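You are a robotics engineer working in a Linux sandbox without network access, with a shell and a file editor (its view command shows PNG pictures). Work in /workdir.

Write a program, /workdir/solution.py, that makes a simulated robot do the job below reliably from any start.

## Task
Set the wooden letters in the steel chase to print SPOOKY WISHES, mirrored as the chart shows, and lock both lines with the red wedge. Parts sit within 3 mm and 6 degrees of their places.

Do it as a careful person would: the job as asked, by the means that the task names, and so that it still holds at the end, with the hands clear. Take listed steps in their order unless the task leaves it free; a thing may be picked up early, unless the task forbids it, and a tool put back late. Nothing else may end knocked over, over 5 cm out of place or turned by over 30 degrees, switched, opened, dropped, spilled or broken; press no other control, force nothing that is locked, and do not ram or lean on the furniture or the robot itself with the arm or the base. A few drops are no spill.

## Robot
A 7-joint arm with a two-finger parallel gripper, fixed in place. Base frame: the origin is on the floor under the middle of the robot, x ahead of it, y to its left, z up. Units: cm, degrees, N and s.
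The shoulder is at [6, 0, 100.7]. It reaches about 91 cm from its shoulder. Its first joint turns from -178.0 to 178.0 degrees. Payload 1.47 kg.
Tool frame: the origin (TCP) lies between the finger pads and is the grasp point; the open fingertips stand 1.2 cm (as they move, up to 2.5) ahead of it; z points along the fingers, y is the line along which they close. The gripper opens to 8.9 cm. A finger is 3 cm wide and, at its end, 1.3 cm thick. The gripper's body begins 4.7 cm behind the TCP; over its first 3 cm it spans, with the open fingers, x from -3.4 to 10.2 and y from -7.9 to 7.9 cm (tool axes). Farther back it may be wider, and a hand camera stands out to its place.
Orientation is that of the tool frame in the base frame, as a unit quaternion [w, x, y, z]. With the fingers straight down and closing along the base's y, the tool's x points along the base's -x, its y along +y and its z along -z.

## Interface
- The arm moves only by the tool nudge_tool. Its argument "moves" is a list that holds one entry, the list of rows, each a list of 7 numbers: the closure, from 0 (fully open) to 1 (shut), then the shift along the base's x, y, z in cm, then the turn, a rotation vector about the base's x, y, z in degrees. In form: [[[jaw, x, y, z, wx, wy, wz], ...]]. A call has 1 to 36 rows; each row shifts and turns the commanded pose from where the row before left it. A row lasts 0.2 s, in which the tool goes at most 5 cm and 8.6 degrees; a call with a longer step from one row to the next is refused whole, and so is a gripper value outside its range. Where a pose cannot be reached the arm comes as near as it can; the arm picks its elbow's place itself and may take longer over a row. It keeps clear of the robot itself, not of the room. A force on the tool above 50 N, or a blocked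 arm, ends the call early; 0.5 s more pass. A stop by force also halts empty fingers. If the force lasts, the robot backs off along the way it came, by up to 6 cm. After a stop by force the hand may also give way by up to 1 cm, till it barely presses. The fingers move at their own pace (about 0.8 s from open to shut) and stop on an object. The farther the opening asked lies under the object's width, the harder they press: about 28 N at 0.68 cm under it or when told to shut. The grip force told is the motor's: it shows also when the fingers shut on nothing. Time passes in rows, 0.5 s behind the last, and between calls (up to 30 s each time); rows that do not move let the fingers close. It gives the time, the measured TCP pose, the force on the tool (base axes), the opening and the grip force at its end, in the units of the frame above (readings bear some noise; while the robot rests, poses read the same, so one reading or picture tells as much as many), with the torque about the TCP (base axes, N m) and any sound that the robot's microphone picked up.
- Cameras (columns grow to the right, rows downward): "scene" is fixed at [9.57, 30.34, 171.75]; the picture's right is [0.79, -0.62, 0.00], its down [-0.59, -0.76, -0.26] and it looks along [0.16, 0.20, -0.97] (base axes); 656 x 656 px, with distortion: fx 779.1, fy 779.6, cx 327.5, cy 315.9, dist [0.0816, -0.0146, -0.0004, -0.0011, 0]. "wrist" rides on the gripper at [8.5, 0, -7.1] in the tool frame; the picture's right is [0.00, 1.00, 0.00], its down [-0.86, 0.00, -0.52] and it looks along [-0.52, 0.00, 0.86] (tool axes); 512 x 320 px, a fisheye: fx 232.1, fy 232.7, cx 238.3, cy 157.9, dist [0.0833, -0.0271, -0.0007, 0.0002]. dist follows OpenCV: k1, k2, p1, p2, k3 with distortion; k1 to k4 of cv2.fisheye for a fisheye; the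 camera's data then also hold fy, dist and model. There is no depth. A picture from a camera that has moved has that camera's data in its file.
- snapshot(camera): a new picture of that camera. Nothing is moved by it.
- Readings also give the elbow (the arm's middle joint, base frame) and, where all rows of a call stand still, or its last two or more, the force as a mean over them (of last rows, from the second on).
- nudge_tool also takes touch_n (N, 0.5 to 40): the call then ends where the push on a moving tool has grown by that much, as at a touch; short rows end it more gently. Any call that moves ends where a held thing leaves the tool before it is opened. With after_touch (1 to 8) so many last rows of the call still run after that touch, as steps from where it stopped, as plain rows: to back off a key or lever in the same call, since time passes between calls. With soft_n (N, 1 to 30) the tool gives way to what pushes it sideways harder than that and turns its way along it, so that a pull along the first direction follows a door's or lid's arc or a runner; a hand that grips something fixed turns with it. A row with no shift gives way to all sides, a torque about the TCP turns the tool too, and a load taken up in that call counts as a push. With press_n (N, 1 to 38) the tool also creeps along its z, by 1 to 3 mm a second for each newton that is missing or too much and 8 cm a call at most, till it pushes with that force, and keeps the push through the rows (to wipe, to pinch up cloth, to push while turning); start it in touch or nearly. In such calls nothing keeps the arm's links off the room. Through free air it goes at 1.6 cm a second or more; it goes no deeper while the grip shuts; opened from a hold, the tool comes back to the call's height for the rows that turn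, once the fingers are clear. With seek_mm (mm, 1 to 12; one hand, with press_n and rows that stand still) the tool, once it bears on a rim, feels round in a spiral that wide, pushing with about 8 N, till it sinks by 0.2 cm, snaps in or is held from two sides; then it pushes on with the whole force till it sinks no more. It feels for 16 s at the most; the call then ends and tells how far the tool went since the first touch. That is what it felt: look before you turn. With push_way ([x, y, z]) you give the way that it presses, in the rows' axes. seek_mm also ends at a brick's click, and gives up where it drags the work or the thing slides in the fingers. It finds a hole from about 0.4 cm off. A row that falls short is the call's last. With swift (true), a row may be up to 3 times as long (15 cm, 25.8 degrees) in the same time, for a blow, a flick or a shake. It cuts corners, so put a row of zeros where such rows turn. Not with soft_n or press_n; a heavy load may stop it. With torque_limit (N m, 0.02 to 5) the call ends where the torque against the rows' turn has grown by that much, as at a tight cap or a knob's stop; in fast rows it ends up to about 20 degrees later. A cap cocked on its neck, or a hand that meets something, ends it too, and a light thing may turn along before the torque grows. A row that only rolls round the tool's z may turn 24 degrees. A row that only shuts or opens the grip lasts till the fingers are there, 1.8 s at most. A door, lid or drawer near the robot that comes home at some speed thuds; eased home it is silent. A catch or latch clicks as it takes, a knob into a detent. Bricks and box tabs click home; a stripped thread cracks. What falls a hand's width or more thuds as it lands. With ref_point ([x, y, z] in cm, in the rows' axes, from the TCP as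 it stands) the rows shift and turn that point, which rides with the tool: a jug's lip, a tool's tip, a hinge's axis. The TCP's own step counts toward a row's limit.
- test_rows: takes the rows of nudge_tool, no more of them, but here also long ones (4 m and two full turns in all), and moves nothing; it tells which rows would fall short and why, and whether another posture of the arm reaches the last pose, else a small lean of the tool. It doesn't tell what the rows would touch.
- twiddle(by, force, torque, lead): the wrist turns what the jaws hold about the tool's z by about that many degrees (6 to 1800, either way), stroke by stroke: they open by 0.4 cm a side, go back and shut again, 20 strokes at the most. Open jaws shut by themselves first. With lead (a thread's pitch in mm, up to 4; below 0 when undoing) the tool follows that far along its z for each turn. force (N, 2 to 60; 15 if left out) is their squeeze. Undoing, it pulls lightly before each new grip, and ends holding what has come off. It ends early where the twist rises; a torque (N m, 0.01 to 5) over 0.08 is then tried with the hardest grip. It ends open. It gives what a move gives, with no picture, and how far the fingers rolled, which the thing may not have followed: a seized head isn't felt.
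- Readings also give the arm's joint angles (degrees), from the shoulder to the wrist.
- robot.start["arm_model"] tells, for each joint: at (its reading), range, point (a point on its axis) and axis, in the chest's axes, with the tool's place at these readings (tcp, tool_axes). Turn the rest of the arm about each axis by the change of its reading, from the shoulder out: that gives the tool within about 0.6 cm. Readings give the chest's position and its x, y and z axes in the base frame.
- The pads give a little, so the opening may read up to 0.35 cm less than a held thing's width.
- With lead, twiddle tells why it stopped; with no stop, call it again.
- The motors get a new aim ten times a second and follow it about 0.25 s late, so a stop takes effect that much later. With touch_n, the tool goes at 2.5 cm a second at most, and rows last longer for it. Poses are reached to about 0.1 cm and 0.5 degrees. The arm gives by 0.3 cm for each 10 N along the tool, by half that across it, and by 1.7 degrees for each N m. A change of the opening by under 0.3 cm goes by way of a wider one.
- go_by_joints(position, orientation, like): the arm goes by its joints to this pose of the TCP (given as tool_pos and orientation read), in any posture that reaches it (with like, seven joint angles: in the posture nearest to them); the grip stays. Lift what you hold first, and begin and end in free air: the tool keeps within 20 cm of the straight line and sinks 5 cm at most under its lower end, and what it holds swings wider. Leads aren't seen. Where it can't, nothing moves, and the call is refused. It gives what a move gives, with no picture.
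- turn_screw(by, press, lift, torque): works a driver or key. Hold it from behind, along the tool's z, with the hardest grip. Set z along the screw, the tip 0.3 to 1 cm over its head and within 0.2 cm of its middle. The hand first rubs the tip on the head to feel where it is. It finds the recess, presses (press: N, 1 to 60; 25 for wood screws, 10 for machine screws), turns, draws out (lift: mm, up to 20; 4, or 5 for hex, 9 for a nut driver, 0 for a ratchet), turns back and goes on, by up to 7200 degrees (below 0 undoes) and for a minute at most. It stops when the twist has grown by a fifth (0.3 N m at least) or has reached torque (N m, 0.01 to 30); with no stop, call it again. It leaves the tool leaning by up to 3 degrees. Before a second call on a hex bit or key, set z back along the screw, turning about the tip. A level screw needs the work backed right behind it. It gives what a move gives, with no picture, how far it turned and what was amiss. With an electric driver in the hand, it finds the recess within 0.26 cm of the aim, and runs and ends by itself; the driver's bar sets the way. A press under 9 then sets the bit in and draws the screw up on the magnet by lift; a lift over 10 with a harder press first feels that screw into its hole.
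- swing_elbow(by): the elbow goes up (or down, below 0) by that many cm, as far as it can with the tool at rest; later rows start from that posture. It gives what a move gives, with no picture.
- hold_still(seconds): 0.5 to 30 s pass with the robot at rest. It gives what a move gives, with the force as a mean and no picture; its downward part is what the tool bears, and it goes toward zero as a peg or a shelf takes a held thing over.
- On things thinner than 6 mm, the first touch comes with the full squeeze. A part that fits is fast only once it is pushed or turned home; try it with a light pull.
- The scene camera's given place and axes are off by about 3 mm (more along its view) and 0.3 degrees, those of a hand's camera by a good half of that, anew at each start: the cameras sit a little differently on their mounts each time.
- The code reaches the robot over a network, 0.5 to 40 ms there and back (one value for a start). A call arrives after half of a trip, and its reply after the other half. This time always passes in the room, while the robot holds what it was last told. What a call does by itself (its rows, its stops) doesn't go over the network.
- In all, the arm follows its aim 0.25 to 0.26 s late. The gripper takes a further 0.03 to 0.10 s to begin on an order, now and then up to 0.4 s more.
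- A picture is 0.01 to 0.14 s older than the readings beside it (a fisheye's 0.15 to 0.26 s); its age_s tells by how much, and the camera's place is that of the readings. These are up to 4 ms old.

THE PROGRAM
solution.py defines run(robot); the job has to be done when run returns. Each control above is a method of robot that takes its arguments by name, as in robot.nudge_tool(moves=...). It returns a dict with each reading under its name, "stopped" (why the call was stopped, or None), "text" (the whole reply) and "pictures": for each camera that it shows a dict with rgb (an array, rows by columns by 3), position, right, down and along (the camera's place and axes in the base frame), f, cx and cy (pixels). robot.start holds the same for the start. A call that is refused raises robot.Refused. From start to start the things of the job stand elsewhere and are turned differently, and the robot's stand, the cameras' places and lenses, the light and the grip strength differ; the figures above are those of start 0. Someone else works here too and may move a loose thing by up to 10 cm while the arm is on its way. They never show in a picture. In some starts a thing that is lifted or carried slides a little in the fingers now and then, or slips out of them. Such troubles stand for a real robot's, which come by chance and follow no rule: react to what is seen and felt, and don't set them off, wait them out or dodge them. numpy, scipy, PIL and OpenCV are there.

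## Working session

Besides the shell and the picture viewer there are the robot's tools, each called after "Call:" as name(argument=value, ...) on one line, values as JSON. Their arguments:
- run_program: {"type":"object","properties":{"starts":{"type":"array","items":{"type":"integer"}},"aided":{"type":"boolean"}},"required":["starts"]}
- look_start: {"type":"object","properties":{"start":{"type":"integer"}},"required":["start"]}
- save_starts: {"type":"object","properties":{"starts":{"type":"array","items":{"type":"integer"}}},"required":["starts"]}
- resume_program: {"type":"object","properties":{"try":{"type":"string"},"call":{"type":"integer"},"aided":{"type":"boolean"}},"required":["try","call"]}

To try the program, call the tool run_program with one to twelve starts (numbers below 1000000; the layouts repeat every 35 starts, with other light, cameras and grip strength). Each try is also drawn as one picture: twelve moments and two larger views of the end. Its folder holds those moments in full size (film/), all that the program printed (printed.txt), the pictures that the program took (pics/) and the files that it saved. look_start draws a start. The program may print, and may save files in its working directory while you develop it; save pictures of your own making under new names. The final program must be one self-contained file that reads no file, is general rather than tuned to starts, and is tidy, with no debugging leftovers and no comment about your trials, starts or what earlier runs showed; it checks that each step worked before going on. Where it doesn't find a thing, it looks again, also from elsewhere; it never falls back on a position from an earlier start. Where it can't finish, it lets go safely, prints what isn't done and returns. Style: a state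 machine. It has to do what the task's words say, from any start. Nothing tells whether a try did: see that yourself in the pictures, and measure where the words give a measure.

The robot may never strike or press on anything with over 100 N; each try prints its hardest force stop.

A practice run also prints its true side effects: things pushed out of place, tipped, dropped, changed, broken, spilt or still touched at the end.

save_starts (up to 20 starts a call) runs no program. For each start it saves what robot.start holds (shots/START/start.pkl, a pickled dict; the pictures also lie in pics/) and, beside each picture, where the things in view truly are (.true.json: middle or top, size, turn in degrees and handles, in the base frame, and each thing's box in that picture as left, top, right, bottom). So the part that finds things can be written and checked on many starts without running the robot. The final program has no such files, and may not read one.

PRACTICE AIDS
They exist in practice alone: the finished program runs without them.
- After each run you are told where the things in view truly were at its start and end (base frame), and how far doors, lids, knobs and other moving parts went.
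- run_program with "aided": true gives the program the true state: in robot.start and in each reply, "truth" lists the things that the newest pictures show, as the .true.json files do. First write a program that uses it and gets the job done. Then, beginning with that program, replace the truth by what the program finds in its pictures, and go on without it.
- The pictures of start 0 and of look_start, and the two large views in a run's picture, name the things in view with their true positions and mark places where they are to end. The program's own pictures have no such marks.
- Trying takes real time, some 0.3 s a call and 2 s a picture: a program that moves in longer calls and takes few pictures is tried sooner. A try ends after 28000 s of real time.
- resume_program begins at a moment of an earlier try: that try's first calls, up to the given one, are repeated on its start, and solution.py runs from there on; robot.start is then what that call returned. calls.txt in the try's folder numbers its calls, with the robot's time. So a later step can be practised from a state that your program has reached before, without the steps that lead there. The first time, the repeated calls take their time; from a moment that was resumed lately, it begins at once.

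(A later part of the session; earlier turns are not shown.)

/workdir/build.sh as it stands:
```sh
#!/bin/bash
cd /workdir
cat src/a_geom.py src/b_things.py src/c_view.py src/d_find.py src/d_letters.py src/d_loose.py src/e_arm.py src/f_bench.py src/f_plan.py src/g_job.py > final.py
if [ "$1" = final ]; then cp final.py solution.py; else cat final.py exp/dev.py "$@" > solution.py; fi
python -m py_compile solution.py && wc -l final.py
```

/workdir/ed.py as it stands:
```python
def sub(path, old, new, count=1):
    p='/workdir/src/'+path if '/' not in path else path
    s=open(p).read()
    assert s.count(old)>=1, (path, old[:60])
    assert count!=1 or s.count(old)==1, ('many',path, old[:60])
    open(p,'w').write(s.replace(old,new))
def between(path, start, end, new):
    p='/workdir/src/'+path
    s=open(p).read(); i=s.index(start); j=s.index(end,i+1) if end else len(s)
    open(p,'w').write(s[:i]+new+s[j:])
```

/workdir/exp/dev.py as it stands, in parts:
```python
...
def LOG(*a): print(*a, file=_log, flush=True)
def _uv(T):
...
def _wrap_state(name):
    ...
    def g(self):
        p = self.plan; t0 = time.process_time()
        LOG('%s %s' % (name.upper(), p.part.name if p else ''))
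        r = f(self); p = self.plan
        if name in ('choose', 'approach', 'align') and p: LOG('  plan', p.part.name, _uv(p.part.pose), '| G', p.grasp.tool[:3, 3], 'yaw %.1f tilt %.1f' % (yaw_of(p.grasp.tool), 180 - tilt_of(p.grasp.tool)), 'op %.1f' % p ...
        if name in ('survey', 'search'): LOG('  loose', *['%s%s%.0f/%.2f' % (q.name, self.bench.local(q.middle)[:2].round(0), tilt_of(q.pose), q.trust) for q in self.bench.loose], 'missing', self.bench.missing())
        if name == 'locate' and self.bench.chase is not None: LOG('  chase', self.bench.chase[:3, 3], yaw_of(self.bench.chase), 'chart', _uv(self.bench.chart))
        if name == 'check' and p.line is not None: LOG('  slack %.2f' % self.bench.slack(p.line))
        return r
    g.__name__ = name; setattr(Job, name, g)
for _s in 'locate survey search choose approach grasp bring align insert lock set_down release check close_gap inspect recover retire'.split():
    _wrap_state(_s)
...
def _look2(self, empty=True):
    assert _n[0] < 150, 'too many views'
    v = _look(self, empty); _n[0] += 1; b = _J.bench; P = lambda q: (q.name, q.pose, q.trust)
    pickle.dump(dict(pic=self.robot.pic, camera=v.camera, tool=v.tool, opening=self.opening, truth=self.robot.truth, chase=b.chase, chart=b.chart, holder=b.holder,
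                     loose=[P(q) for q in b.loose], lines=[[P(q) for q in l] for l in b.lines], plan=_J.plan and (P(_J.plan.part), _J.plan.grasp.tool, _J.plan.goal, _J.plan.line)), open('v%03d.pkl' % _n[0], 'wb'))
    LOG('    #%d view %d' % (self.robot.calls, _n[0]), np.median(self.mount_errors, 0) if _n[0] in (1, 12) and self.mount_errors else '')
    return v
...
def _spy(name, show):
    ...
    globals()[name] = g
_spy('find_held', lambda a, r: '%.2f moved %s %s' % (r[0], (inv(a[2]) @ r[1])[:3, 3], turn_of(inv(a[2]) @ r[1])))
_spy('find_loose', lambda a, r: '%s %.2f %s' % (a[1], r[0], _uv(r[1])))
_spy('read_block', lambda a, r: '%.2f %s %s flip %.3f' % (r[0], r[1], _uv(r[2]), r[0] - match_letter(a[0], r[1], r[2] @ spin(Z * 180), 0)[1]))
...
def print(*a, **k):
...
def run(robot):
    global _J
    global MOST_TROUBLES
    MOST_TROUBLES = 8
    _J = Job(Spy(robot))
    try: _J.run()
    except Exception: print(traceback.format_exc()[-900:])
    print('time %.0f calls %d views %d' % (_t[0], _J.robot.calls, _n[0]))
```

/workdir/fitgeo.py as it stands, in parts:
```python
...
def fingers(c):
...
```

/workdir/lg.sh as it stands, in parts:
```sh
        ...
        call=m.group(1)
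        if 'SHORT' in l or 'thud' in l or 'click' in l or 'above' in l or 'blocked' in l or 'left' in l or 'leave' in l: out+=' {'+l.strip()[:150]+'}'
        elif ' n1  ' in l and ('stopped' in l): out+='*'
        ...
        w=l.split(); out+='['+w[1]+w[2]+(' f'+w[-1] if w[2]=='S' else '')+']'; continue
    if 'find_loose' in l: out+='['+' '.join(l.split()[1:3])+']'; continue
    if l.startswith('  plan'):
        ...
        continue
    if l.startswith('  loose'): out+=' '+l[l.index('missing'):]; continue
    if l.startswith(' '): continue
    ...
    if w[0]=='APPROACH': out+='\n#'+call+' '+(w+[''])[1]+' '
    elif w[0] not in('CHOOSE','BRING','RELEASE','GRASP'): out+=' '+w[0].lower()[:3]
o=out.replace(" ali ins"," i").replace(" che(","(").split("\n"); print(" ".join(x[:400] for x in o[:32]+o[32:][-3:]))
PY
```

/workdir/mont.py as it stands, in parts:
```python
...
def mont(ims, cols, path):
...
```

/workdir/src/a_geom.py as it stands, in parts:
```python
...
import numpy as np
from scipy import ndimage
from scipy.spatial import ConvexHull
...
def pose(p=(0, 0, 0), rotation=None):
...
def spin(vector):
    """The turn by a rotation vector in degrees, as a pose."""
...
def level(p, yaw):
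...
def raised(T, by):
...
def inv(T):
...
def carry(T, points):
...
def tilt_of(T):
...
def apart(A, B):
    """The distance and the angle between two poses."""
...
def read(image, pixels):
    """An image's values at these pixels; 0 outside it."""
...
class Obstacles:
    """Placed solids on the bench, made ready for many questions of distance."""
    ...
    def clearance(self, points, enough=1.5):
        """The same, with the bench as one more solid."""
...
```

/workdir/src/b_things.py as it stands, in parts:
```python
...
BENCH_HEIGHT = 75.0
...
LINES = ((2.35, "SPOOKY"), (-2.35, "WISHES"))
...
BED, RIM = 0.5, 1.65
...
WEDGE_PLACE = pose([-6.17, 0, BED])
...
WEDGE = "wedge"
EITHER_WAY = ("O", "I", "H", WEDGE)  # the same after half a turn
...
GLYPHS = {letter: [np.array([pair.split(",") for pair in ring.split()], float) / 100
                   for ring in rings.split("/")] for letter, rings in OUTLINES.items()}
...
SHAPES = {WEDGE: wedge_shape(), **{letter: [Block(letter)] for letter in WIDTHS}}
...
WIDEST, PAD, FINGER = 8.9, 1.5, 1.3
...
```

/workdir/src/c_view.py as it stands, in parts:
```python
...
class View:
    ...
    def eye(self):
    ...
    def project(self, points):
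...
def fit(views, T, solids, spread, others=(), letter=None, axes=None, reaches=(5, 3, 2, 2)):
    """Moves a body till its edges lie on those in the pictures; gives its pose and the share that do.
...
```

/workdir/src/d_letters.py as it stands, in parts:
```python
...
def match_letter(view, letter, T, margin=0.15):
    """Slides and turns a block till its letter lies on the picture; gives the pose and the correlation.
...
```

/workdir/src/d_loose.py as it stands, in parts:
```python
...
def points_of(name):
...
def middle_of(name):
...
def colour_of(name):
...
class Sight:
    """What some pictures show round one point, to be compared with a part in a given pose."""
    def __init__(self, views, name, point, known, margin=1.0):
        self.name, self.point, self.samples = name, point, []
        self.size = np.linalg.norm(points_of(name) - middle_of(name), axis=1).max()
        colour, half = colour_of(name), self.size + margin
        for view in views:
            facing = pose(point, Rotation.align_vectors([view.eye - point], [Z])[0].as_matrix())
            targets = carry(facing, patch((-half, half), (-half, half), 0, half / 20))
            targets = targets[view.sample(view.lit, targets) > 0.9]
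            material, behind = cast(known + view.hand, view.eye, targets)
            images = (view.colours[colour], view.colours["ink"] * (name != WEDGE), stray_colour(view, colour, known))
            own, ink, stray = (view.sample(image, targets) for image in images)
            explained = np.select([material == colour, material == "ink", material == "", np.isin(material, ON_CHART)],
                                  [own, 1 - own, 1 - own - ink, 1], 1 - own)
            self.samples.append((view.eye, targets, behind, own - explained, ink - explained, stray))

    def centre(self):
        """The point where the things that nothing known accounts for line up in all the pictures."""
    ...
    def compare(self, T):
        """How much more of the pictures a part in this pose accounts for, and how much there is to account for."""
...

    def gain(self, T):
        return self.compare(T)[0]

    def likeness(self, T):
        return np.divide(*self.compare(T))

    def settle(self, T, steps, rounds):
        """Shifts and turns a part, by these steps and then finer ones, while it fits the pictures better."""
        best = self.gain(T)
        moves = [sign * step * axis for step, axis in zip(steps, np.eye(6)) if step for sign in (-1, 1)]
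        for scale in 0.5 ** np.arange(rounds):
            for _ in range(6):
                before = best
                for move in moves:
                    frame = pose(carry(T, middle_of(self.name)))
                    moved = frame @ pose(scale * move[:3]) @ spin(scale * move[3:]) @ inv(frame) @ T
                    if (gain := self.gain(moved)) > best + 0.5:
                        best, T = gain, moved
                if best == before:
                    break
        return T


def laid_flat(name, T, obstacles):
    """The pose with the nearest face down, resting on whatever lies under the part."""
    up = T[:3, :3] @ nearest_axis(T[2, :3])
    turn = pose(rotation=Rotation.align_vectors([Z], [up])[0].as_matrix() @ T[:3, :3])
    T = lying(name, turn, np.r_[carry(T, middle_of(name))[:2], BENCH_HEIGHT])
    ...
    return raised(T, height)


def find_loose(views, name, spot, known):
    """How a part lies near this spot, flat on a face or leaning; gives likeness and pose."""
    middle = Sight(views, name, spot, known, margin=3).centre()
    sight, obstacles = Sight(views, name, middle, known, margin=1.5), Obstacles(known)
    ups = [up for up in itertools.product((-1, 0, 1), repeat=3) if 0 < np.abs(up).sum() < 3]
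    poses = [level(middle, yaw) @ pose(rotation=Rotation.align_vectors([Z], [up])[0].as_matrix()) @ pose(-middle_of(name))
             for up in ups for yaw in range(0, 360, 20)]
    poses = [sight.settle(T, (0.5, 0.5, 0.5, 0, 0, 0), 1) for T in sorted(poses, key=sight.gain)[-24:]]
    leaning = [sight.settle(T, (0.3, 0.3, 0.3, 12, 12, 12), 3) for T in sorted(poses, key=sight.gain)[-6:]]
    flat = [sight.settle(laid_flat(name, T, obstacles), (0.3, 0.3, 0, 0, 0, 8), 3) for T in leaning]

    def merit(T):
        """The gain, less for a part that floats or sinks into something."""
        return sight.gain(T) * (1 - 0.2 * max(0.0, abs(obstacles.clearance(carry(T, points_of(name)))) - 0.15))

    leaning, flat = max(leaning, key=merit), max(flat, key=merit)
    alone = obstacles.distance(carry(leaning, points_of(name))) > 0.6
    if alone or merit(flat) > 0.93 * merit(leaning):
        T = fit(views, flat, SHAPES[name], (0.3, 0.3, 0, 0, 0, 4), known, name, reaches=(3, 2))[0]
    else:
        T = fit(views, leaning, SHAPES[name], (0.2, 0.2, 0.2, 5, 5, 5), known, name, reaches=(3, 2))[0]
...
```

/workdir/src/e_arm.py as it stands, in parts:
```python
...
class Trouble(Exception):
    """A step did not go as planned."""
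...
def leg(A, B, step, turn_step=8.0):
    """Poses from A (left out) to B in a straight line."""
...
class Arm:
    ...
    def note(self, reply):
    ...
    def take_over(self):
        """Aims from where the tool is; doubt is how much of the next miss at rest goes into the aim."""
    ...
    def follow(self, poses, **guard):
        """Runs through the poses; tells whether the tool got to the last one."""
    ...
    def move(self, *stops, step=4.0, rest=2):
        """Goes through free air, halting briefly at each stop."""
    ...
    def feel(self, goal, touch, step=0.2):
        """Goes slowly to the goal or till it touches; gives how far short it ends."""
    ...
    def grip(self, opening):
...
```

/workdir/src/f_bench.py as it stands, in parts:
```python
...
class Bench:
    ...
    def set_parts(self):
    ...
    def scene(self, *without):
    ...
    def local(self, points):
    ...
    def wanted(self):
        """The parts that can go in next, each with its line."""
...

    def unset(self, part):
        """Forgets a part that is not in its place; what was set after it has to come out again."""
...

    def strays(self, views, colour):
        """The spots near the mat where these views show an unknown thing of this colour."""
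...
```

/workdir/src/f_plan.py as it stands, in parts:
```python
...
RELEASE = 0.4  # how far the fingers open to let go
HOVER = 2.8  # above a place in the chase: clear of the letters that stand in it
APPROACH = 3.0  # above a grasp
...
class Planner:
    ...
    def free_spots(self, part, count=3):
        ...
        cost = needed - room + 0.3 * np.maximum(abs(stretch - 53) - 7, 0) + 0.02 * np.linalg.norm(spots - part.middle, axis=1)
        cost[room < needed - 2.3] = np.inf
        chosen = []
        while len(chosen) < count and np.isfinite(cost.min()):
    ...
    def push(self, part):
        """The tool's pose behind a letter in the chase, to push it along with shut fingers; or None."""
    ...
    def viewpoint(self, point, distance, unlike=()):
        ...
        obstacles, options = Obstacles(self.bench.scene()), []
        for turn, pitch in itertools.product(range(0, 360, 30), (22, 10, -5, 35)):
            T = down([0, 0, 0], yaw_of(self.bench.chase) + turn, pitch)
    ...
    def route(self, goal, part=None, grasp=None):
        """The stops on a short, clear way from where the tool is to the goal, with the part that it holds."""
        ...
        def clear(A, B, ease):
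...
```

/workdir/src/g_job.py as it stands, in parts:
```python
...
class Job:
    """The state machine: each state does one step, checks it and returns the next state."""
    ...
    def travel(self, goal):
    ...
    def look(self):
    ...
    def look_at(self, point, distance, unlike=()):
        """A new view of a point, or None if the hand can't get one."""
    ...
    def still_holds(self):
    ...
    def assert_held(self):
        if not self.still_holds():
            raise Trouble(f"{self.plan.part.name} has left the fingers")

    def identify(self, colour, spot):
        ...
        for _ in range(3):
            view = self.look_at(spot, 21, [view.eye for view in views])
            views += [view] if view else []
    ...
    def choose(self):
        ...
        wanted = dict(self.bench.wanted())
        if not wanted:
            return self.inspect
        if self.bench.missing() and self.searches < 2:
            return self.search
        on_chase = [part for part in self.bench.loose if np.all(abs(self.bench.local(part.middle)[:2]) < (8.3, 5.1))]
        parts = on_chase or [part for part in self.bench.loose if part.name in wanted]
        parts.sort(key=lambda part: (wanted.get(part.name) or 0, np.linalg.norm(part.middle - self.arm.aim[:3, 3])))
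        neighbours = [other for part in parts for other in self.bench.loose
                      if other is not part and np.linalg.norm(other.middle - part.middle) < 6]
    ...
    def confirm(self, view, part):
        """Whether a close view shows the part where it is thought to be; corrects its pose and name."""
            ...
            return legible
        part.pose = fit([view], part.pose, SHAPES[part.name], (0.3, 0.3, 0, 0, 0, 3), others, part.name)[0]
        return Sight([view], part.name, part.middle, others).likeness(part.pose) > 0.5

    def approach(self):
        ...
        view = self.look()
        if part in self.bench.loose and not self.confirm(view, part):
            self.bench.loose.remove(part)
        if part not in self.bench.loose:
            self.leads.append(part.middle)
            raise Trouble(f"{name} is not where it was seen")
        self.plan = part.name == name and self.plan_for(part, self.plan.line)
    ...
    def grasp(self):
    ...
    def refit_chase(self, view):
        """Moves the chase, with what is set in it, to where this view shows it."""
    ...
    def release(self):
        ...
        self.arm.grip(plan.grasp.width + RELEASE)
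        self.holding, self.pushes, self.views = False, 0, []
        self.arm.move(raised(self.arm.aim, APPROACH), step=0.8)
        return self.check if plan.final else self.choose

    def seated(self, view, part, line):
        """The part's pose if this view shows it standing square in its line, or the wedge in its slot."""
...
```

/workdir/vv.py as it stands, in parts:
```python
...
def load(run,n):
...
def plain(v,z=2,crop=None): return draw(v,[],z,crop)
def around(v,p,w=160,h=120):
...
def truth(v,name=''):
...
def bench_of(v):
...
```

```bash
cd /workdir && python - <<'E'
from ed import *
sub('f_plan.py','(22, 10, -5, 35)','(22, 8, -8, 35)')
sub('g_job.py','view = self.look_at(spot, 21, [view.eye for view in views])','view = self.look_at(spot, 21, [spot + Z * 21] + [view.eye for view in views])')
between('g_job.py','    def seated(self',None,'''    def seated(self, view, part):
        """Whether this view shows a set part standing square in its place; notes where a letter is in its line."""
        bench = self.bench
        if part.name == WEDGE:
            T, share = fit([view], part.pose, SHAPES[WEDGE], (0.2, 0.2, 0.2, 0, 0, 2), bench.scene(part))
            distance, angle = apart(T, bench.chase @ WEDGE_PLACE)
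            return share > 0.5 and distance < 0.4 and angle < 5
        T, score = match_letter(view, part.name, part.pose, -0.05)
        place = bench.chase @ pose([bench.local(T[:3, 3])[0], LINES[part in bench.lines[1]][0], BED])
        seen = score > 0.75 and np.all(np.array(apart(T, place)) < (0.25, 8))
        if seen:
            part.pose = place
        return seen

    def check(self):
        """Makes sure that the part and its neighbour stand in their places; towards the end, that all do."""
        bench, line = self.bench, self.plan.line
        complete = all(name == WEDGE for name, _ in bench.wanted())
        unseen, eyes = bench.set_parts() if complete else bench.lines[line][-2:], []
        for count in range(4):
            if unseen:
                point = np.mean([part.middle for part in unseen], 0)
                view = self.look_at(point, 21, eyes[1:]) if count else self.arm.look()
                if view:
                    self.refit_chase(view)
                    unseen = [part for part in unseen if not self.seated(view, part)]
                    eyes.append(view.eye)
        for part in unseen:
            bench.unset(part)
            self.leads.append(part.middle)
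        if unseen:
            raise Trouble(f"not seen in place: {' '.join(part.name for part in unseen)}")
        gaps = bench.wedge is None and max(map(bench.slack, (0, 1))) > 0.22
        return self.close_gap if gaps and self.pushes < 3 else self.choose

    def close_gap(self):
        """Pushes a line together with the shut fingers."""
        line = max((0, 1), key=self.bench.slack)
        part, slack, along = self.bench.lines[line][-1], self.bench.slack(line), self.bench.chase[:3, 0]
        self.pushes += 1
        self.arm.grip(0)
        behind = self.planner.push(part)
        if behind is None:
            return self.choose
        self.travel(raised(behind, HOVER))
        if self.arm.feel(behind, 4, 0.35) < 0.3:
            short = self.arm.feel(pose(along * (slack + 1.0)) @ behind, 5, 0.15)
            part.pose = pose(along * np.clip(slack + 0.6 - short, 0, slack)) @ part.pose
            self.arm.move(pose(-along * 0.3) @ self.arm.aim, rest=0)
        self.arm.move(raised(self.arm.aim, HOVER), step=0.8, rest=0)
        self.arm.grip(5.0)
        return self.check

    # ------------------------------------------------------------ trouble and the end

    def recover(self):
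        """After trouble: goes on with a part that is still held, or lifts the hand and looks for the part anew."""
        bench, arm, plan = self.bench, self.arm, self.plan
        if bench.chase is None:
            return self.locate
        bench.disturbed = True
        self.planner.verdicts.clear()
        if self.holding and self.still_holds():
            self.planner.failed.append(plan.goal)
            self.tries += 1
            arm.move(raised(arm.aim, 2), step=0.8)
            return self.bring if self.tries < 2 and plan.final else self.put_aside
        if plan and plan.part in bench.loose:
            bench.loose.remove(plan.part)
            self.leads.append(np.r_[arm.tool[:2, 3], BENCH_HEIGHT + 1] if self.holding else plan.part.middle)
            self.planner.failed += [] if self.holding else [plan.pick]
        self.holding, self.plan, self.views, self.searches = False, None, [], 0
        if arm.aim[2, 3] < BENCH_HEIGHT + 10:
            arm.move(raised(arm.aim, APPROACH), step=0.8)
        return self.choose

    def retire(self):
        """Puts down what is held, takes the hand clear and says what is left undone."""
        arm = self.arm
        try:
            if self.holding:
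                arm.feel(raised(arm.aim, BENCH_HEIGHT - arm.aim[2, 3]), 4, 0.3)
                arm.grip(arm.opening + RELEASE)
            arm.move(raised(arm.aim, max(0.0, BENCH_HEIGHT + 18 - arm.aim[2, 3])), step=2.0)
        except (Trouble, self.robot.Refused) as trouble:
            print(f"retire: {trouble}")
        if self.done:
            print("SPOOKY WISHES is set and locked.")
        else:
            lines = " / ".join("".join(part.name for part in parts) or "-" for parts in self.bench.lines)
            print(f"Not finished. Set so far: {lines}; the wedge is {'in' if self.bench.wedge else 'not in'}.")


def run(robot):
    Job(robot).run()
''')
sub('g_job.py','''        self.holding, self.pushes, self.views = False, 0, []
''','''        self.holding, self.pushes, self.views = False, 0, []
        if plan.final:
            self.bench.set(part, plan.line)
''')
sub('g_job.py','''        if not wanted:
            return self.inspect
''','''        if not wanted:
            self.done = True
            return None
''')
sub('g_job.py','''        parts.sort(key=lambda part: (wanted.get(part.name) or 0, np.linalg.norm(part.middle - self.arm.aim[:3, 3])))
''','''        parts.sort(key=lambda part: (part.name != WEDGE, wanted.get(part.name) or 0,
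                                     np.linalg.norm(part.middle - self.arm.aim[:3, 3])))
''')
sub('g_job.py','''        if not self.still_holds():
            raise Trouble(f"the fingers did not close''','''        if not self.still_holds():
            self.arm.grip(plan.opening)
            raise Trouble(f"the fingers did not close''')
sub('g_job.py','''        if part in self.bench.loose and not self.confirm(view, part):
            self.bench.loose.remove(part)
        if part not in self.bench.loose:
            self.leads.append(part.middle)
            raise''','''        if part not in self.bench.loose or not self.confirm(view, part):
            raise''')
sub('g_job.py',"part.pose = fit([view], part.pose, SHAPES[part.name], (0.3, 0.3, 0, 0, 0, 3), others, part.name)[0]","part.pose = fit([view], part.pose, SHAPES[part.name], (0.3, 0.3, 0, 0, 0, 3), others, part.name)[0]")
sub('g_job.py',"likeness(part.pose) > 0.5","likeness(part.pose) > 0.3")
between('f_bench.py','    def unset(self','    def strays(','''    def set(self, part, line):
        self.loose.remove(part)
        if line is None:
            self.wedge = part
        else:
            self.lines[line].append(part)

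    def unset(self, part):
        """Forgets a part that is not in its place; what was set after it has to come out again."""
        later = [self.wedge] * (self.wedge not in (None, part))
        for parts in self.lines:
            if part in parts:
                later += parts[parts.index(part) + 1:]
                del parts[parts.index(part):]
        self.loose, self.wedge = [other for other in self.loose + later if other is not part], None

''')
sub('f_plan.py','''        cost[room < needed - 2.3] = np.inf
''','''        cost += sum(2 * (np.linalg.norm(spots - T[:3, 3], axis=1) < 4) for T in self.failed)
        cost[room < needed - 2.3] = np.inf
''')
# ---- dev wrapper
sub('/workdir/exp/dev.py',"""'locate survey search choose approach grasp bring align insert lock set_down release check close_gap inspect recover retire'""","""'locate survey search choose approach grasp bring put_aside insert slide set_down release check close_gap recover retire'""")
s=open('exp/dev.py').read()
s='\n'.join(l for l in s.split('\n') if not l.startswith("_spy('find_held'"))
s=s.replace("('choose', 'approach', 'align')","('choose', 'approach', 'put_aside')").replace("if name == 'check' and p.line is not None: LOG('  slack %.2f' % self.bench.slack(p.line))","if name == 'check': LOG('  slack %.2f' % max(map(self.bench.slack, (0, 1)), key=abs))")
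s=s.replace("_n[0] < 150","_n[0] < 260").replace("MOST_TROUBLES = 8","MOST_TROUBLES = 14")
s=s.replace("_spy('find_loose', lambda a, r: '%s %.2f %s' % (a[1], r[0], _uv(r[1])))","""def _true(name, T):
    t = _J.robot.truth or []; t = t.get('things', t) if isinstance(t, dict) else t; c = carry(T, Z * (2 if name == WEDGE else 1.15))
    t = [x for x in t if ('wedge' if name == WEDGE else 'letter ' + name.lower()) in x['name']]
    if not t: return ''
    x = min(t, key=lambda x: np.linalg.norm(x['centre'] - c)); return 'err %.1f t%.0f/%s' % (np.linalg.norm(x['centre'] - c), tilt_of(T), x['tilt'])
_spy('find_loose', lambda a, r: '%s %.2f %s | %s spot %s' % (a[1], r[0], _true(a[1], r[1]), _uv(r[1]), a[2].tolist()))""")
open('exp/dev.py','w').write(s)
s=open('lg.sh').read()
s=s.replace("""out+='['+' '.join(l.split()[1:3])+']'""","""out+='['+' '.join(l.split('|')[0].split()[1:])+']'""")
s=s.replace("""not in('CHOOSE','BRING','RELEASE','GRASP')""","""not in('CHOOSE','BRING','RELEASE','GRASP','SLIDE','LOCATE','SURVEY','RETIRE')""").replace('" ali ins"," i"','" ins"," i"')
s=s.replace("""out+=' {'+l.strip()[:150]+'}'""","""out+=' {'+re.sub(r'yaw.*J \\[.*?\\]','',l.strip())[:90]+'}'""")
s=s.replace("""out+=' '+l[l.index('missing'):]""","""out+=re.sub(r"[ ']|missing|\\[\\]",'',l[l.index('missing'):])""")
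s=s.replace("o[:32]+o[32:][-3:]","o[:45]+o[45:][-3:]")
open('lg.sh','w').write(s)
E
cat > exp/drops.py <<'E'

# ---- practice only: let go of the part on purpose part-way along a carry
_rng = np.random.default_rng(); _drops = [0]; _bring = Job.bring; _dropped = set()
def _bring2(self):
    p = self.plan
    if p.final and _drops[0] < DROPS and id(p.part) not in _dropped and _rng.random() < CHANCE and not p.part.handled:
        goal = raised(p.goal @ p.grasp.tool, HOVER); stops = self.planner.route(goal, p.part, p.grasp)
        poses = [T for A, B in zip((self.arm.aim, *stops), stops) if max(apart(A, B)) > 0.01 for T in leg(A, B, 4.0) + [B]]
        k = int(len(poses) * _rng.uniform(0.1, 1.0) ** 0.6); _drops[0] += 1
        self.arm.follow(poses[:max(k - 2, 0)]); rest = poses[max(k - 2, 0):k + 2]
        rows = self.arm.rows(rest)
        for r in rows[1:]: r[0] = 1 - (p.grasp.width + 0.7) / WIDEST
        self.arm.jaw = rows[-1][0]; self.arm.note(self.robot.nudge_tool(moves=[rows])); self.arm.take_over()
        LOG('PRINT DROP', _uv(self.arm.tool)[:22])
        raise Trouble('x')
    return _bring(self)
_bring2.__name__ = 'bring'; Job.bring = _bring2
DROPS, CHANCE = 5, 0.4
E
./build.sh exp/drops.py && cat > t9.py <<'E'
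from vv import *
run='015_start32'
for n in range(85,104):
    v=load(run,n); x=truth(v,'wedge'); print(n,carry(inv(v.c['chase']),v.eye).round(0),[(y['centre'],y['tilt']) for y in x],end=' ')
E
python t9.py | cut -c1-900; grep -n "find_loose" -B8 runs/015_start32/log.txt | grep "view\|find_" | cut -c1-100
```

```text
1751 final.py
85 [ 2. -0. 16.] [([63.3, 32.1, 80.2], 3)] 86 [-14.   0.  17.] [([63.4, 32.0, 80.3], 3)] 87 [ 2. -0. 17.] [([63.4, 32.1, 80.3], 3)] 88 [-14.   0.  17.] [([63.4, 31.9, 80.3], 3)] 89 [ 2.  0. 17.] [([63.4, 32.1, 80.3], 3)] 90 [-14.  -0.  17.] [([63.2, 32.0, 80.3], 3)] 91 [ 2.  0. 17.] [([63.4, 32.1, 80.3], 2)] 92 [-6. -0. 25.] [([65.1, 36.0, 76.9], 90)] 93 [-10.   2.  23.] [([65.1, 36.0, 76.9], 90)] 94 [-1.  1. 19.] [([65.1, 36.0, 76.9], 90)] 95 [-10.  11.  16.] [([65.1, 36.0, 76.9], 90)] 96 [-9.  7. 18.] [([65.0, 36.7, 76.8], 91)] 97 [-11.  -5.  13.] [([64.9, 37.2, 76.7], 91)] 98 [-11.  -7.  10.] [([64.9, 37.2, 76.7], 91)] 99 [-11.   2.  26.] [([64.9, 37.2, 76.7], 91)] 100 [-11.   1.  23.] [([64.9, 37.2, 76.7], 91)] 101 [-16.  -6.  19.] [([64.9, 37.2, 76.7], 91)] 102 [-12.  10.  16.] [([64.9, 37.2, 76.7], 91)] 103 [-12.  10.  16.] [([64.8, 37.5, 76.6], 91)] 
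15-    #21 view 6 
19-    #25 view 7 
21-    #29 view 8 
22:      find_loose wedge 0.84 [39.5  1.6  0.4] yaw 180.0 tilt 0
702-    #444 view 92 
704-    #448 view 93 
706-    #452 view 94 
707:      find_loose wedge 0.83 [-10.11  -0.15   2.44] yaw 87.7 tilt 90
768-    #499 view 99 
770-    #503 view 100 
772-    #507 view 101 
773:      find_loose wedge 0.83 [-11.    -0.61   2.44] yaw 97.8 tilt 90
```

```bash
cd /workdir && cat > t9.py <<'E'
from vv import *
def trial(run,ns,name,spot=None,ims=None):
    views=[load(run,n) for n in ns]; b=bench_of(views[-1]); b.loose=[p for p in b.loose if p.name!=name or name!=WEDGE]
    if spot is None: spot=b.strays(views,colour_of(name))[0]
    t0=time.time(); s,T=find_loose(views,name,np.array(spot),b.scene()); c=carry(T,Z*(2 if name==WEDGE else 1.15))
    xs=[x for v in views for x in truth(v,'wedge' if name==WEDGE else 'letter '+name.lower())]; x=min(xs,key=lambda x:np.linalg.norm(x['centre']-c))
    print(run,ns[0],name,'%.2f'%s,'err',(c-x['centre']).round(1),'tilt %.0f/%s'%(tilt_of(T),x['tilt']),'flat %.0f'%np.degrees(np.arccos(abs(T[2,:3]).max())),b.local(c).round(1),'%.0fs'%(time.time()-t0))
    if ims is not None:
        for v in views:
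            im=plain(v,4)
            for so in SHAPES[name]:
                cv2.polylines(im,[cv2.convexHull(np.int32(4*(v.project(carry(T,so.corners))+.5)))],True,(0,255,0),1)
            if name in GLYPHS and carry(inv(T),v.eye)[2]>2.3: cv2.polylines(im,[np.int32(4*(v.project(carry(T,np.c_[r,np.full(len(r),2.3)]))+.5)) for r in GLYPHS[name]],True,(0,255,255),1)
            w=110 if name==WEDGE else 64; x0,y0,w,h=around(v,c,w,w); ims.append(cv2.resize(im[4*y0:4*(y0+h),4*x0:4*(x0+w)],(256,256)))
    return T
if __name__=='__main__':
    ims=[]
    trial('015_start32',(92,93,94),WEDGE,ims=ims); trial('015_start32',(99,100,101),WEDGE,ims=ims); trial('015_start32',(6,7,8),WEDGE,ims=ims)
    mont(ims,6,'m.png')
E
python t9.py
```

```text
015_start32 92 wedge 0.71 err [0.  0.1 0.5] tilt 90/90 flat 0 [-10.1   1.8   2.4] 6s
015_start32 99 wedge 0.89 err [-0.   0.1 -0.1] tilt 91/91 flat 14 [-11.2   1.5   1.6] 7s
015_start32 6 wedge 0.78 err [ 0.  0. -0.] tilt 0/0 flat 0 [39.5  1.6  2.4] 7s
```

View /workdir/m.png

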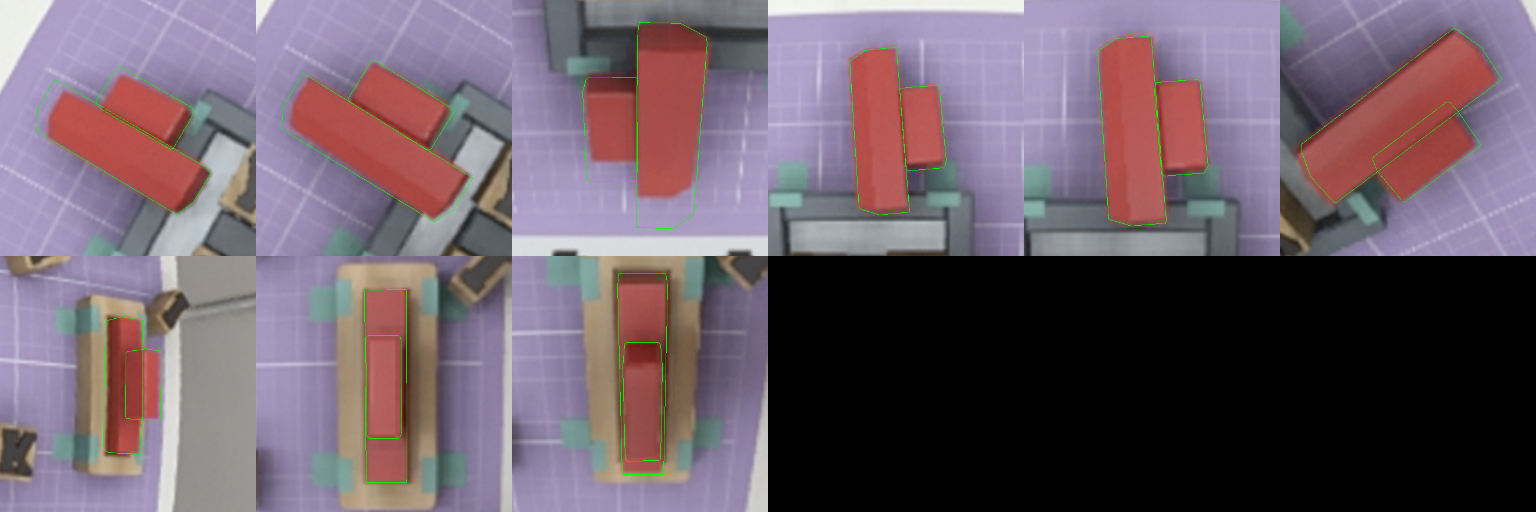

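```bash
cd /workdir && cat > t10.py <<'E'
from t9 import *
views=[load('015_start32',n) for n in (92,93,94)]; b=bench_of(views[-1]); b.loose=[]; name=WEDGE; spot=b.strays(views,'red')[0]; known=b.scene()
middle = Sight(views, name, spot, known, margin=3).centre(); print(b.local(middle))
sight, obstacles = Sight(views, name, middle, known, margin=1.5), Obstacles(known)
ups = [up for up in itertools.product((-1, 0, 1), repeat=3) if 0 < np.abs(up).sum() < 3]
poses = [level(middle, yaw) @ pose(rotation=Rotation.align_vectors([Z], [up])[0].as_matrix()) @ pose(-middle_of(name)) for up in ups for yaw in range(0, 360, 20)]
poses = [sight.settle(T, (0.5, 0.5, 0.5, 0, 0, 0), 1) for T in sorted(poses, key=sight.gain)[-24:]]
leaning = [sight.settle(T, (0.3, 0.3, 0.3, 12, 12, 12), 3) for T in sorted(poses, key=sight.gain)[-6:]]
flat = [sight.settle(laid_flat(name, T, obstacles), (0.3, 0.3, 0, 0, 0, 8), 3) for T in leaning]
for T in leaning+flat: print(np.round(sight.compare(T)),T[2,:3],b.local(carry(T,Z*2)),round(obstacles.clearance(carry(T,points_of(name))),2))
E
python t10.py
```

```text
[-10.18   1.65   0.6 ]
[ 807. 1038.] [-0.78 -0.26  0.56] [-10.03   1.5    2.03] -0.47
[ 807. 1038.] [0.78 0.26 0.56] [-10.03   1.5    2.03] -0.42
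[ 794. 1000.] [-0.74 -0.31 -0.59] [-10.03   1.5    1.03] -1.09
[ 794. 1000.] [ 0.74  0.31 -0.59] [-10.03   1.5    1.03] -1.09
[896. 992.] [-0.95 -0.26  0.16] [-10.11   1.8    1.45] -0.52
[896. 992.] [0.95 0.26 0.16] [-10.11   1.8    1.45] -0.52
[ 787. 1118.] [-1. -0.  0.] [-10.03   1.72   2.44] 0.0
[ 787. 1118.] [1. 0. 0.] [-10.03   1.72   2.44] 0.0
[ 787. 1115.] [-1.  0.  0.] [-10.03   1.72   2.44] 0.0
[ 787. 1115.] [ 1. -0. -0.] [-10.03   1.72   2.44] 0.0
[ 791. 1111.] [-1.  0. -0.] [-10.03   1.72   2.44] 0.0
[ 791. 1111.] [ 1. -0. -0.] [-10.03   1.72   2.44] 0.0
```

```bash
cd /workdir && python - <<'E'
from ed import *
sub('a_geom.py','from scipy import ndimage','from scipy import ndimage, optimize')
between('d_loose.py','    def gain(self, T):','def laid_flat','''    def likeness(self, T):
        return np.divide(*self.compare(T))

    def merit(self, T):
        """The gain, less for a part that floats or sinks into something."""
        gap = self.obstacles.clearance(carry(T, points_of(self.name)))
        return self.compare(T)[0] * (1 - 0.2 * max(0.0, abs(gap) - 0.1))

    def settle(self, T, steps, effort):
        """Shifts and turns a part, at first by these steps, to where it fits the pictures best."""
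        moves, frame = np.diag(steps)[np.flatnonzero(steps)], pose(carry(T, middle_of(self.name)))

        def moved(amounts):
            return frame @ pose(amounts @ moves[:, :3]) @ spin(amounts @ moves[:, 3:]) @ inv(frame) @ T

        simplex = np.eye(len(moves) + 1)[:, 1:]
        return moved(optimize.minimize(lambda amounts: -self.merit(moved(amounts)), simplex[0], method="Nelder-Mead",
                                       options=dict(initial_simplex=simplex, maxfev=effort, xatol=0.1, fatol=2)).x)


''')
sub('d_loose.py','''        self.name, self.point, self.samples = name, point, []
''','''        self.name, self.point, self.obstacles, self.samples = name, point, Obstacles(known), []
''')
between('d_loose.py','def find_loose(',None,'''def find_loose(views, name, spot, known):
    """How a part lies near this spot, flat on a face or leaning; gives likeness and pose."""
    middle = Sight(views, name, spot, known, margin=3).centre()
    sight = Sight(views, name, middle, known, margin=1.5)
    ups = [up for up in itertools.product((-1, 0, 1), repeat=3)
           if 0 < np.abs(up).sum() < 3 and (name not in EITHER_WAY or up[:2] >= (0, 0))]
    poses = [level(middle, yaw) @ pose(rotation=Rotation.align_vectors([Z], [up])[0].as_matrix()) @ pose(-middle_of(name))
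             for up in ups for yaw in range(0, 360, 20)]
    for count, steps, effort in ((20, (0.5, 0.5, 0.5, 0, 0, 0), 20), (8, (0.4, 0.4, 0.4, 15, 15, 15), 100),
                                 (4, (0.3, 0.3, 0.3, 10, 10, 10), 150)):
        poses = [sight.settle(T, steps, effort) for T in sorted(poses, key=sight.merit)[-count:]]
    flats = [sight.settle(laid_flat(name, T, sight.obstacles), (0.3, 0.3, 0, 0, 0, 8), 50) for T in poses]
    leaning, flat = max(poses, key=sight.merit), max(flats, key=sight.merit)
    alone = sight.obstacles.distance(carry(leaning, points_of(name))) > 0.6
    if alone or sight.merit(flat) > 0.95 * sight.merit(leaning):
        T = fit(views, flat, SHAPES[name], (0.3, 0.3, 0, 0, 0, 4), known, name, reaches=(3, 2))[0]
    else:
        T = fit(views, leaning, SHAPES[name], (0.2, 0.2, 0.2, 5, 5, 5), known, name, reaches=(3, 2))[0]
    return sight.likeness(T), T
''')
E
python t9.py; ./build.sh exp/drops.py
```

```text
015_start32 92 wedge 0.92 err [-0.   0.1 -0.4] tilt 92/90 flat 18 [-10.1   1.8   1.5] 10s
015_start32 99 wedge 0.89 err [-0.1  0.1 -0.2] tilt 95/91 flat 15 [-11.3   1.5   1.5] 9s
015_start32 6 wedge 0.78 err [ 0.  0. -0.] tilt 0/0 flat 0 [39.5  1.6  2.4] 9s
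1745 final.py
```

Call:
run_program(starts=[5,15,2,7], aided=true)

```text
start 5: the program ran to its end; ended at 3537 s after 1552 calls; force stops 0; side effects: none; picture: runs/019_start5/film.png
truly, at the start (base frame, cm): letter s block middle [34.6, 65.0, 76.2], turned 17.0 degrees; letter p block middle [18.8, 48.1, 76.2], turned 61.0 degrees; letter o block middle [15.4, 51.8, 76.2], turned 69.0 degrees; letter o block middle [48.9, 44.9, 76.2], turned -108.0 degrees; letter k block middle [41.5, 46.5, 76.2], turned -118.0 degrees; letter y block middle [25.5, 62.1, 76.2], turned 112.0 degrees; letter w block middle [35.6, 29.5, 76.2], turned -157.0 degrees; letter i block middle [50.4, 39.5, 76.2], turned -123.0 degrees; letter s block middle [32.9, 35.0, 76.2], turned -173.0 degrees; letter h block middle [33.4, 55.6, 76.2], turned 176.0 degrees; letter e block middle [42.7, 32.2, 76.2], turned -54.0 degrees; letter s block middle [26.7, 50.8, 76.2], turned -95.0 degrees; locking wedge middle [35.1, 42.2, 77.0], turned -146.0 degrees; pen pot middle [44.9, 64.0, 79.9], turned 135.0 degrees; desk lamp middle [63.9, 63.2, 97.8], turned 135.0 degrees; desk lamp switch middle [55.5, 61.4, 77.2], slid to -0.0 (shut 0.0, open 0.2)
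truly, at the end (base frame, cm): letter s block middle [34.6, 65.0, 76.2], turned 17.0 degrees; letter p block middle [16.9, 61.8, 76.7], turned -45.0 degrees; letter o block middle [15.4, 63.2, 76.7], turned 135.0 degrees; letter o block middle [13.9, 64.7, 76.7], turned -45.0 degrees; letter k block middle [12.2, 66.5, 76.7], turned -45.0 degrees; letter y block middle [30.3, 39.5, 76.2], turned 149.0 degrees; letter w block middle [35.6, 29.5, 76.2], turned -157.0 degrees; letter i block middle [50.4, 39.5, 76.2], turned -123.0 degrees; letter s block middle [20.1, 56.8, 75.9], turned 47.0 degrees; letter h block middle [33.4, 55.6, 76.2], turned 176.0 degrees; letter e block middle [42.7, 32.2, 76.2], turned -54.0 degrees; letter s block middle [18.2, 60.5, 76.7], turned -45.0 degrees; locking wedge middle [35.1, 42.2, 77.0], turned -147.0 degrees; pen pot middle [44.9, 64.0, 79.9], turned 135.0 degrees; desk lamp switch middle [55.5, 61.4, 77.2], slid to -0.0 (shut 0.0, open 0.2); desk lamp middle [63.9, 63.2, 97.8], turned 135.0 degrees
truly, parts that move: desk lamp switch slides from 0 (shut) to 2 (open) mm: -0 at the start, -0 to -0 on the way, -0 at the end
bring: x
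approach: P is not where it was seen
bring: x
approach: P is not where it was seen
set_down: Y met something on its way down
search: the arm was stopped on its way
Not finished. Set so far: SPOOK / -; the wedge is not in.
time 3537 calls 1552 views 153

start 15: the program ran to its end; ended at 1345 s after 630 calls; force stops 0; side effects: none; picture: runs/019_start15/film.png
truly, at the start (base frame, cm): letter s block middle [47.8, 38.7, 76.2], turned 92.0 degrees; letter p block middle [31.0, 43.2, 76.2], turned -128.0 degrees; letter o block middle [38.7, 47.9, 76.2], turned 168.0 degrees; letter o block middle [31.2, 29.9, 76.2], turned 174.0 degrees; letter k block middle [27.4, 34.8, 76.2], turned 60.0 degrees; letter y block middle [23.8, 54.1, 76.2], turned 162.0 degrees; letter w block middle [25.2, 45.4, 76.2], turned 19.0 degrees; letter i block middle [31.0, 55.5, 76.2], turned 161.0 degrees; letter s block middle [18.5, 46.6, 76.2], turned 88.0 degrees; letter h block middle [28.2, 58.9, 76.2], turned -55.0 degrees; letter e block middle [21.6, 38.4, 76.2], turned 43.0 degrees; letter s block middle [39.1, 33.4, 76.2], turned 21.0 degrees; locking wedge middle [36.3, 39.6, 77.0], turned 94.0 degrees; pen pot middle [44.9, 56.9, 79.9], turned 135.0 degrees; desk lamp middle [63.9, 56.2, 97.8], turned 135.0 degrees; desk lamp switch middle [55.5, 54.4, 77.2], slid to -0.0 (shut 0.0, open 0.2)
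truly, at the end (base frame, cm): letter s block middle [47.8, 38.7, 76.2], turned 92.0 degrees; letter p block middle [16.9, 54.8, 76.7], turned -45.0 degrees; letter o block middle [15.5, 56.2, 76.7], turned 135.0 degrees; letter o block middle [34.0, 34.3, 76.4], turned -173.0 degrees; letter k block middle [27.4, 32.1, 76.2], turned 73.0 degrees; letter y block middle [23.8, 54.2, 76.2], turned 162.0 degrees; letter w block middle [28.3, 35.2, 76.2], turned -65.0 degrees; letter i block middle [31.0, 55.5, 76.2], turned 161.0 degrees; letter s block middle [18.5, 46.6, 76.2], turned 88.0 degrees; letter h block middle [28.2, 58.9, 76.2], turned -55.0 degrees; letter e block middle [21.6, 38.4, 76.2], turned 43.0 degrees; letter s block middle [18.2, 53.4, 76.7], turned -45.0 degrees; locking wedge middle [36.8, 36.9, 75.8], turned -86.0 degrees; pen pot middle [44.9, 56.9, 79.9], turned 135.0 degrees; desk lamp middle [63.9, 56.2, 97.8], turned 135.0 degrees; desk lamp switch middle [55.5, 54.4, 77.2], slid to -0.0 (shut 0.0, open 0.2)
truly, parts that move: desk lamp switch slides from 0 (shut) to 2 (open) mm: -0 at the start, -0 to -0 on the way, -0 at the end
bring: row 1 steps farther than a row can; nothing moved
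bring: x
set_down: O met something on its way down
set_down: O met something on its way down
set_down: O met something on its way down
set_down: O met something on its way down
set_down: O met something on its way down
set_down: O met something on its way down
set_down: O met something on its way down
set_down: O met something on its way down
set_down: O met something on its way down
set_down: O met something on its way down
set_down: O met something on its way down
set_down: O met something on its way down
Not finished. Set so far: SPO / -; the wedge is not in.
time 1345 calls 629 views 61

start 2: the program ran to its end; ended at 3553 s after 1471 calls; force stops 0; side effects: none; picture: runs/019_start2/film.png
truly, at the start (base frame, cm): letter s block middle [47.8, 33.7, 76.2], turned -12.0 degrees; letter p block middle [49.2, 63.3, 76.2], turned -38.0 degrees; letter o block middle [43.7, 55.0, 76.2], turned 166.0 degrees; letter o block middle [60.9, 47.4, 76.2], turned 54.0 degrees; letter k block middle [41.3, 45.0, 76.2], turned 68.0 degrees; letter y block middle [51.2, 38.5, 76.2], turned 143.0 degrees; letter w block middle [46.0, 42.3, 76.2], turned -53.0 degrees; letter i block middle [37.3, 61.0, 76.2], turned -52.0 degrees; letter s block middle [38.9, 53.0, 76.2], turned -127.0 degrees; letter h block middle [35.0, 50.6, 76.2], turned -99.0 degrees; letter e block middle [54.6, 48.4, 76.2], turned 156.0 degrees; letter s block middle [54.9, 42.6, 76.2], turned -37.0 degrees; locking wedge middle [55.5, 36.4, 77.4], turned -45.0 degrees
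truly, at the end (base frame, cm): letter s block middle [47.8, 33.7, 76.2], turned -12.0 degrees; letter p block middle [49.2, 63.3, 76.2], turned -38.0 degrees; letter o block middle [43.8, 55.0, 76.2], turned 164.0 degrees; letter o block middle [60.9, 47.4, 76.2], turned 54.0 degrees; letter k block middle [41.3, 45.0, 76.2], turned 68.0 degrees; letter y block middle [51.2, 38.5, 76.2], turned 143.0 degrees; letter w block middle [46.0, 42.3, 76.2], turned -53.0 degrees; letter i block middle [37.3, 61.0, 76.2], turned -52.0 degrees; letter s block middle [38.8, 53.0, 76.2], turned -126.0 degrees; letter h block middle [35.0, 50.6, 76.2], turned -99.0 degrees; letter e block middle [54.6, 48.4, 76.2], turned 156.0 degrees; letter s block middle [47.7, 49.2, 75.9], turned 140.0 degrees; locking wedge middle [55.5, 36.4, 77.4], turned -45.0 degrees; pen pot middle [59.0, 64.0, 79.9], turned 135.0 degrees; desk lamp switch middle [69.7, 61.4, 77.2], slid to -0.0 (shut 0.0, open 0.2); desk lamp middle [78.1, 63.2, 97.8], turned 135.0 degrees
truly, parts that move: desk lamp switch slides from 0 (shut) to 2 (open) mm: -0 at the start, -0 to -0 on the way, -0 at the end
approach: S is not where it was seen
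bring: x
bring: S has left the fingers
recover: the arm was stopped on its way
Not finished. Set so far: - / -; the wedge is not in.
time 3553 calls 1471 views 134

start 7: the program ran to its end; ended at 3079 s after 1493 calls; force stops 0; side effects: none; picture: runs/019_start7/film.png
truly, at the start (base frame, cm): letter s block middle [15.6, 51.8, 76.2], turned -43.0 degrees; letter p block middle [41.1, 45.8, 76.2], turned 25.0 degrees; letter o block middle [49.3, 37.8, 76.2], turned -151.0 degrees; letter o block middle [39.1, 55.7, 76.2], turned -13.0 degrees; letter k block middle [25.2, 44.1, 76.2], turned -113.0 degrees; letter y block middle [28.4, 56.3, 76.2], turned 105.0 degrees; letter w block middle [50.5, 44.6, 76.2], turned -7.0 degrees; letter i block middle [45.9, 48.9, 76.2], turned 39.0 degrees; letter s block middle [35.4, 29.3, 76.2], turned 61.0 degrees; letter h block middle [29.9, 69.5, 76.2], turned 61.0 degrees; letter e block middle [27.6, 49.2, 76.2], turned 115.0 degrees; letter s block middle [32.7, 52.2, 76.2], turned 178.0 degrees; locking wedge middle [32.9, 41.5, 77.0], turned -179.0 degrees
truly, at the end (base frame, cm): letter s block middle [11.7, 60.3, 76.7], turned -45.0 degrees; letter p block middle [16.9, 61.8, 76.7], turned -45.0 degrees; letter o block middle [13.9, 64.7, 76.7], turned -45.0 degrees; letter o block middle [15.4, 63.2, 76.7], turned -45.0 degrees; letter k block middle [12.4, 66.3, 76.7], turned -45.0 degrees; letter y block middle [10.8, 67.8, 76.7], turned -45.0 degrees; letter w block middle [14.4, 57.6, 76.7], turned -45.0 degrees; letter i block middle [12.9, 59.2, 76.7], turned 135.0 degrees; letter s block middle [18.2, 60.5, 76.7], turned -45.0 degrees; letter h block middle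 [10.3, 61.7, 76.7], turned 135.0 degrees; letter e block middle [8.8, 63.3, 76.7], turned -45.0 degrees; letter s block middle [7.5, 64.6, 76.7], turned -44.0 degrees; locking wedge middle [7.9, 67.6, 77.5], turned -45.0 degrees; type chart middle [11.5, 79.8, 83.1], turned -30.0 degrees; pen pot middle [44.9, 64.0, 79.9], turned 135.0 degrees; swing lid middle [45.5, 84.5, 88.7], turned to 0.0 degrees (shut 0.0, open 80.0)
truly, parts that move: desk lamp switch slides from 0 (shut) to 2 (open) mm: -0 at the start, -0 to -0 on the way, -0 at the end; swing lid turns from 0 (shut) to 80 (open) degrees: 0 at the start, 0 to 0 on the way, 0 at the end
bring: x
approach: S is not where it was seen
bring: x
bring: x
bring: x
bring: x
grasp: the fingers met something on the way down to Y
SPOOKY WISHES is set and locked.
time 3078 calls 1493 views 173
```

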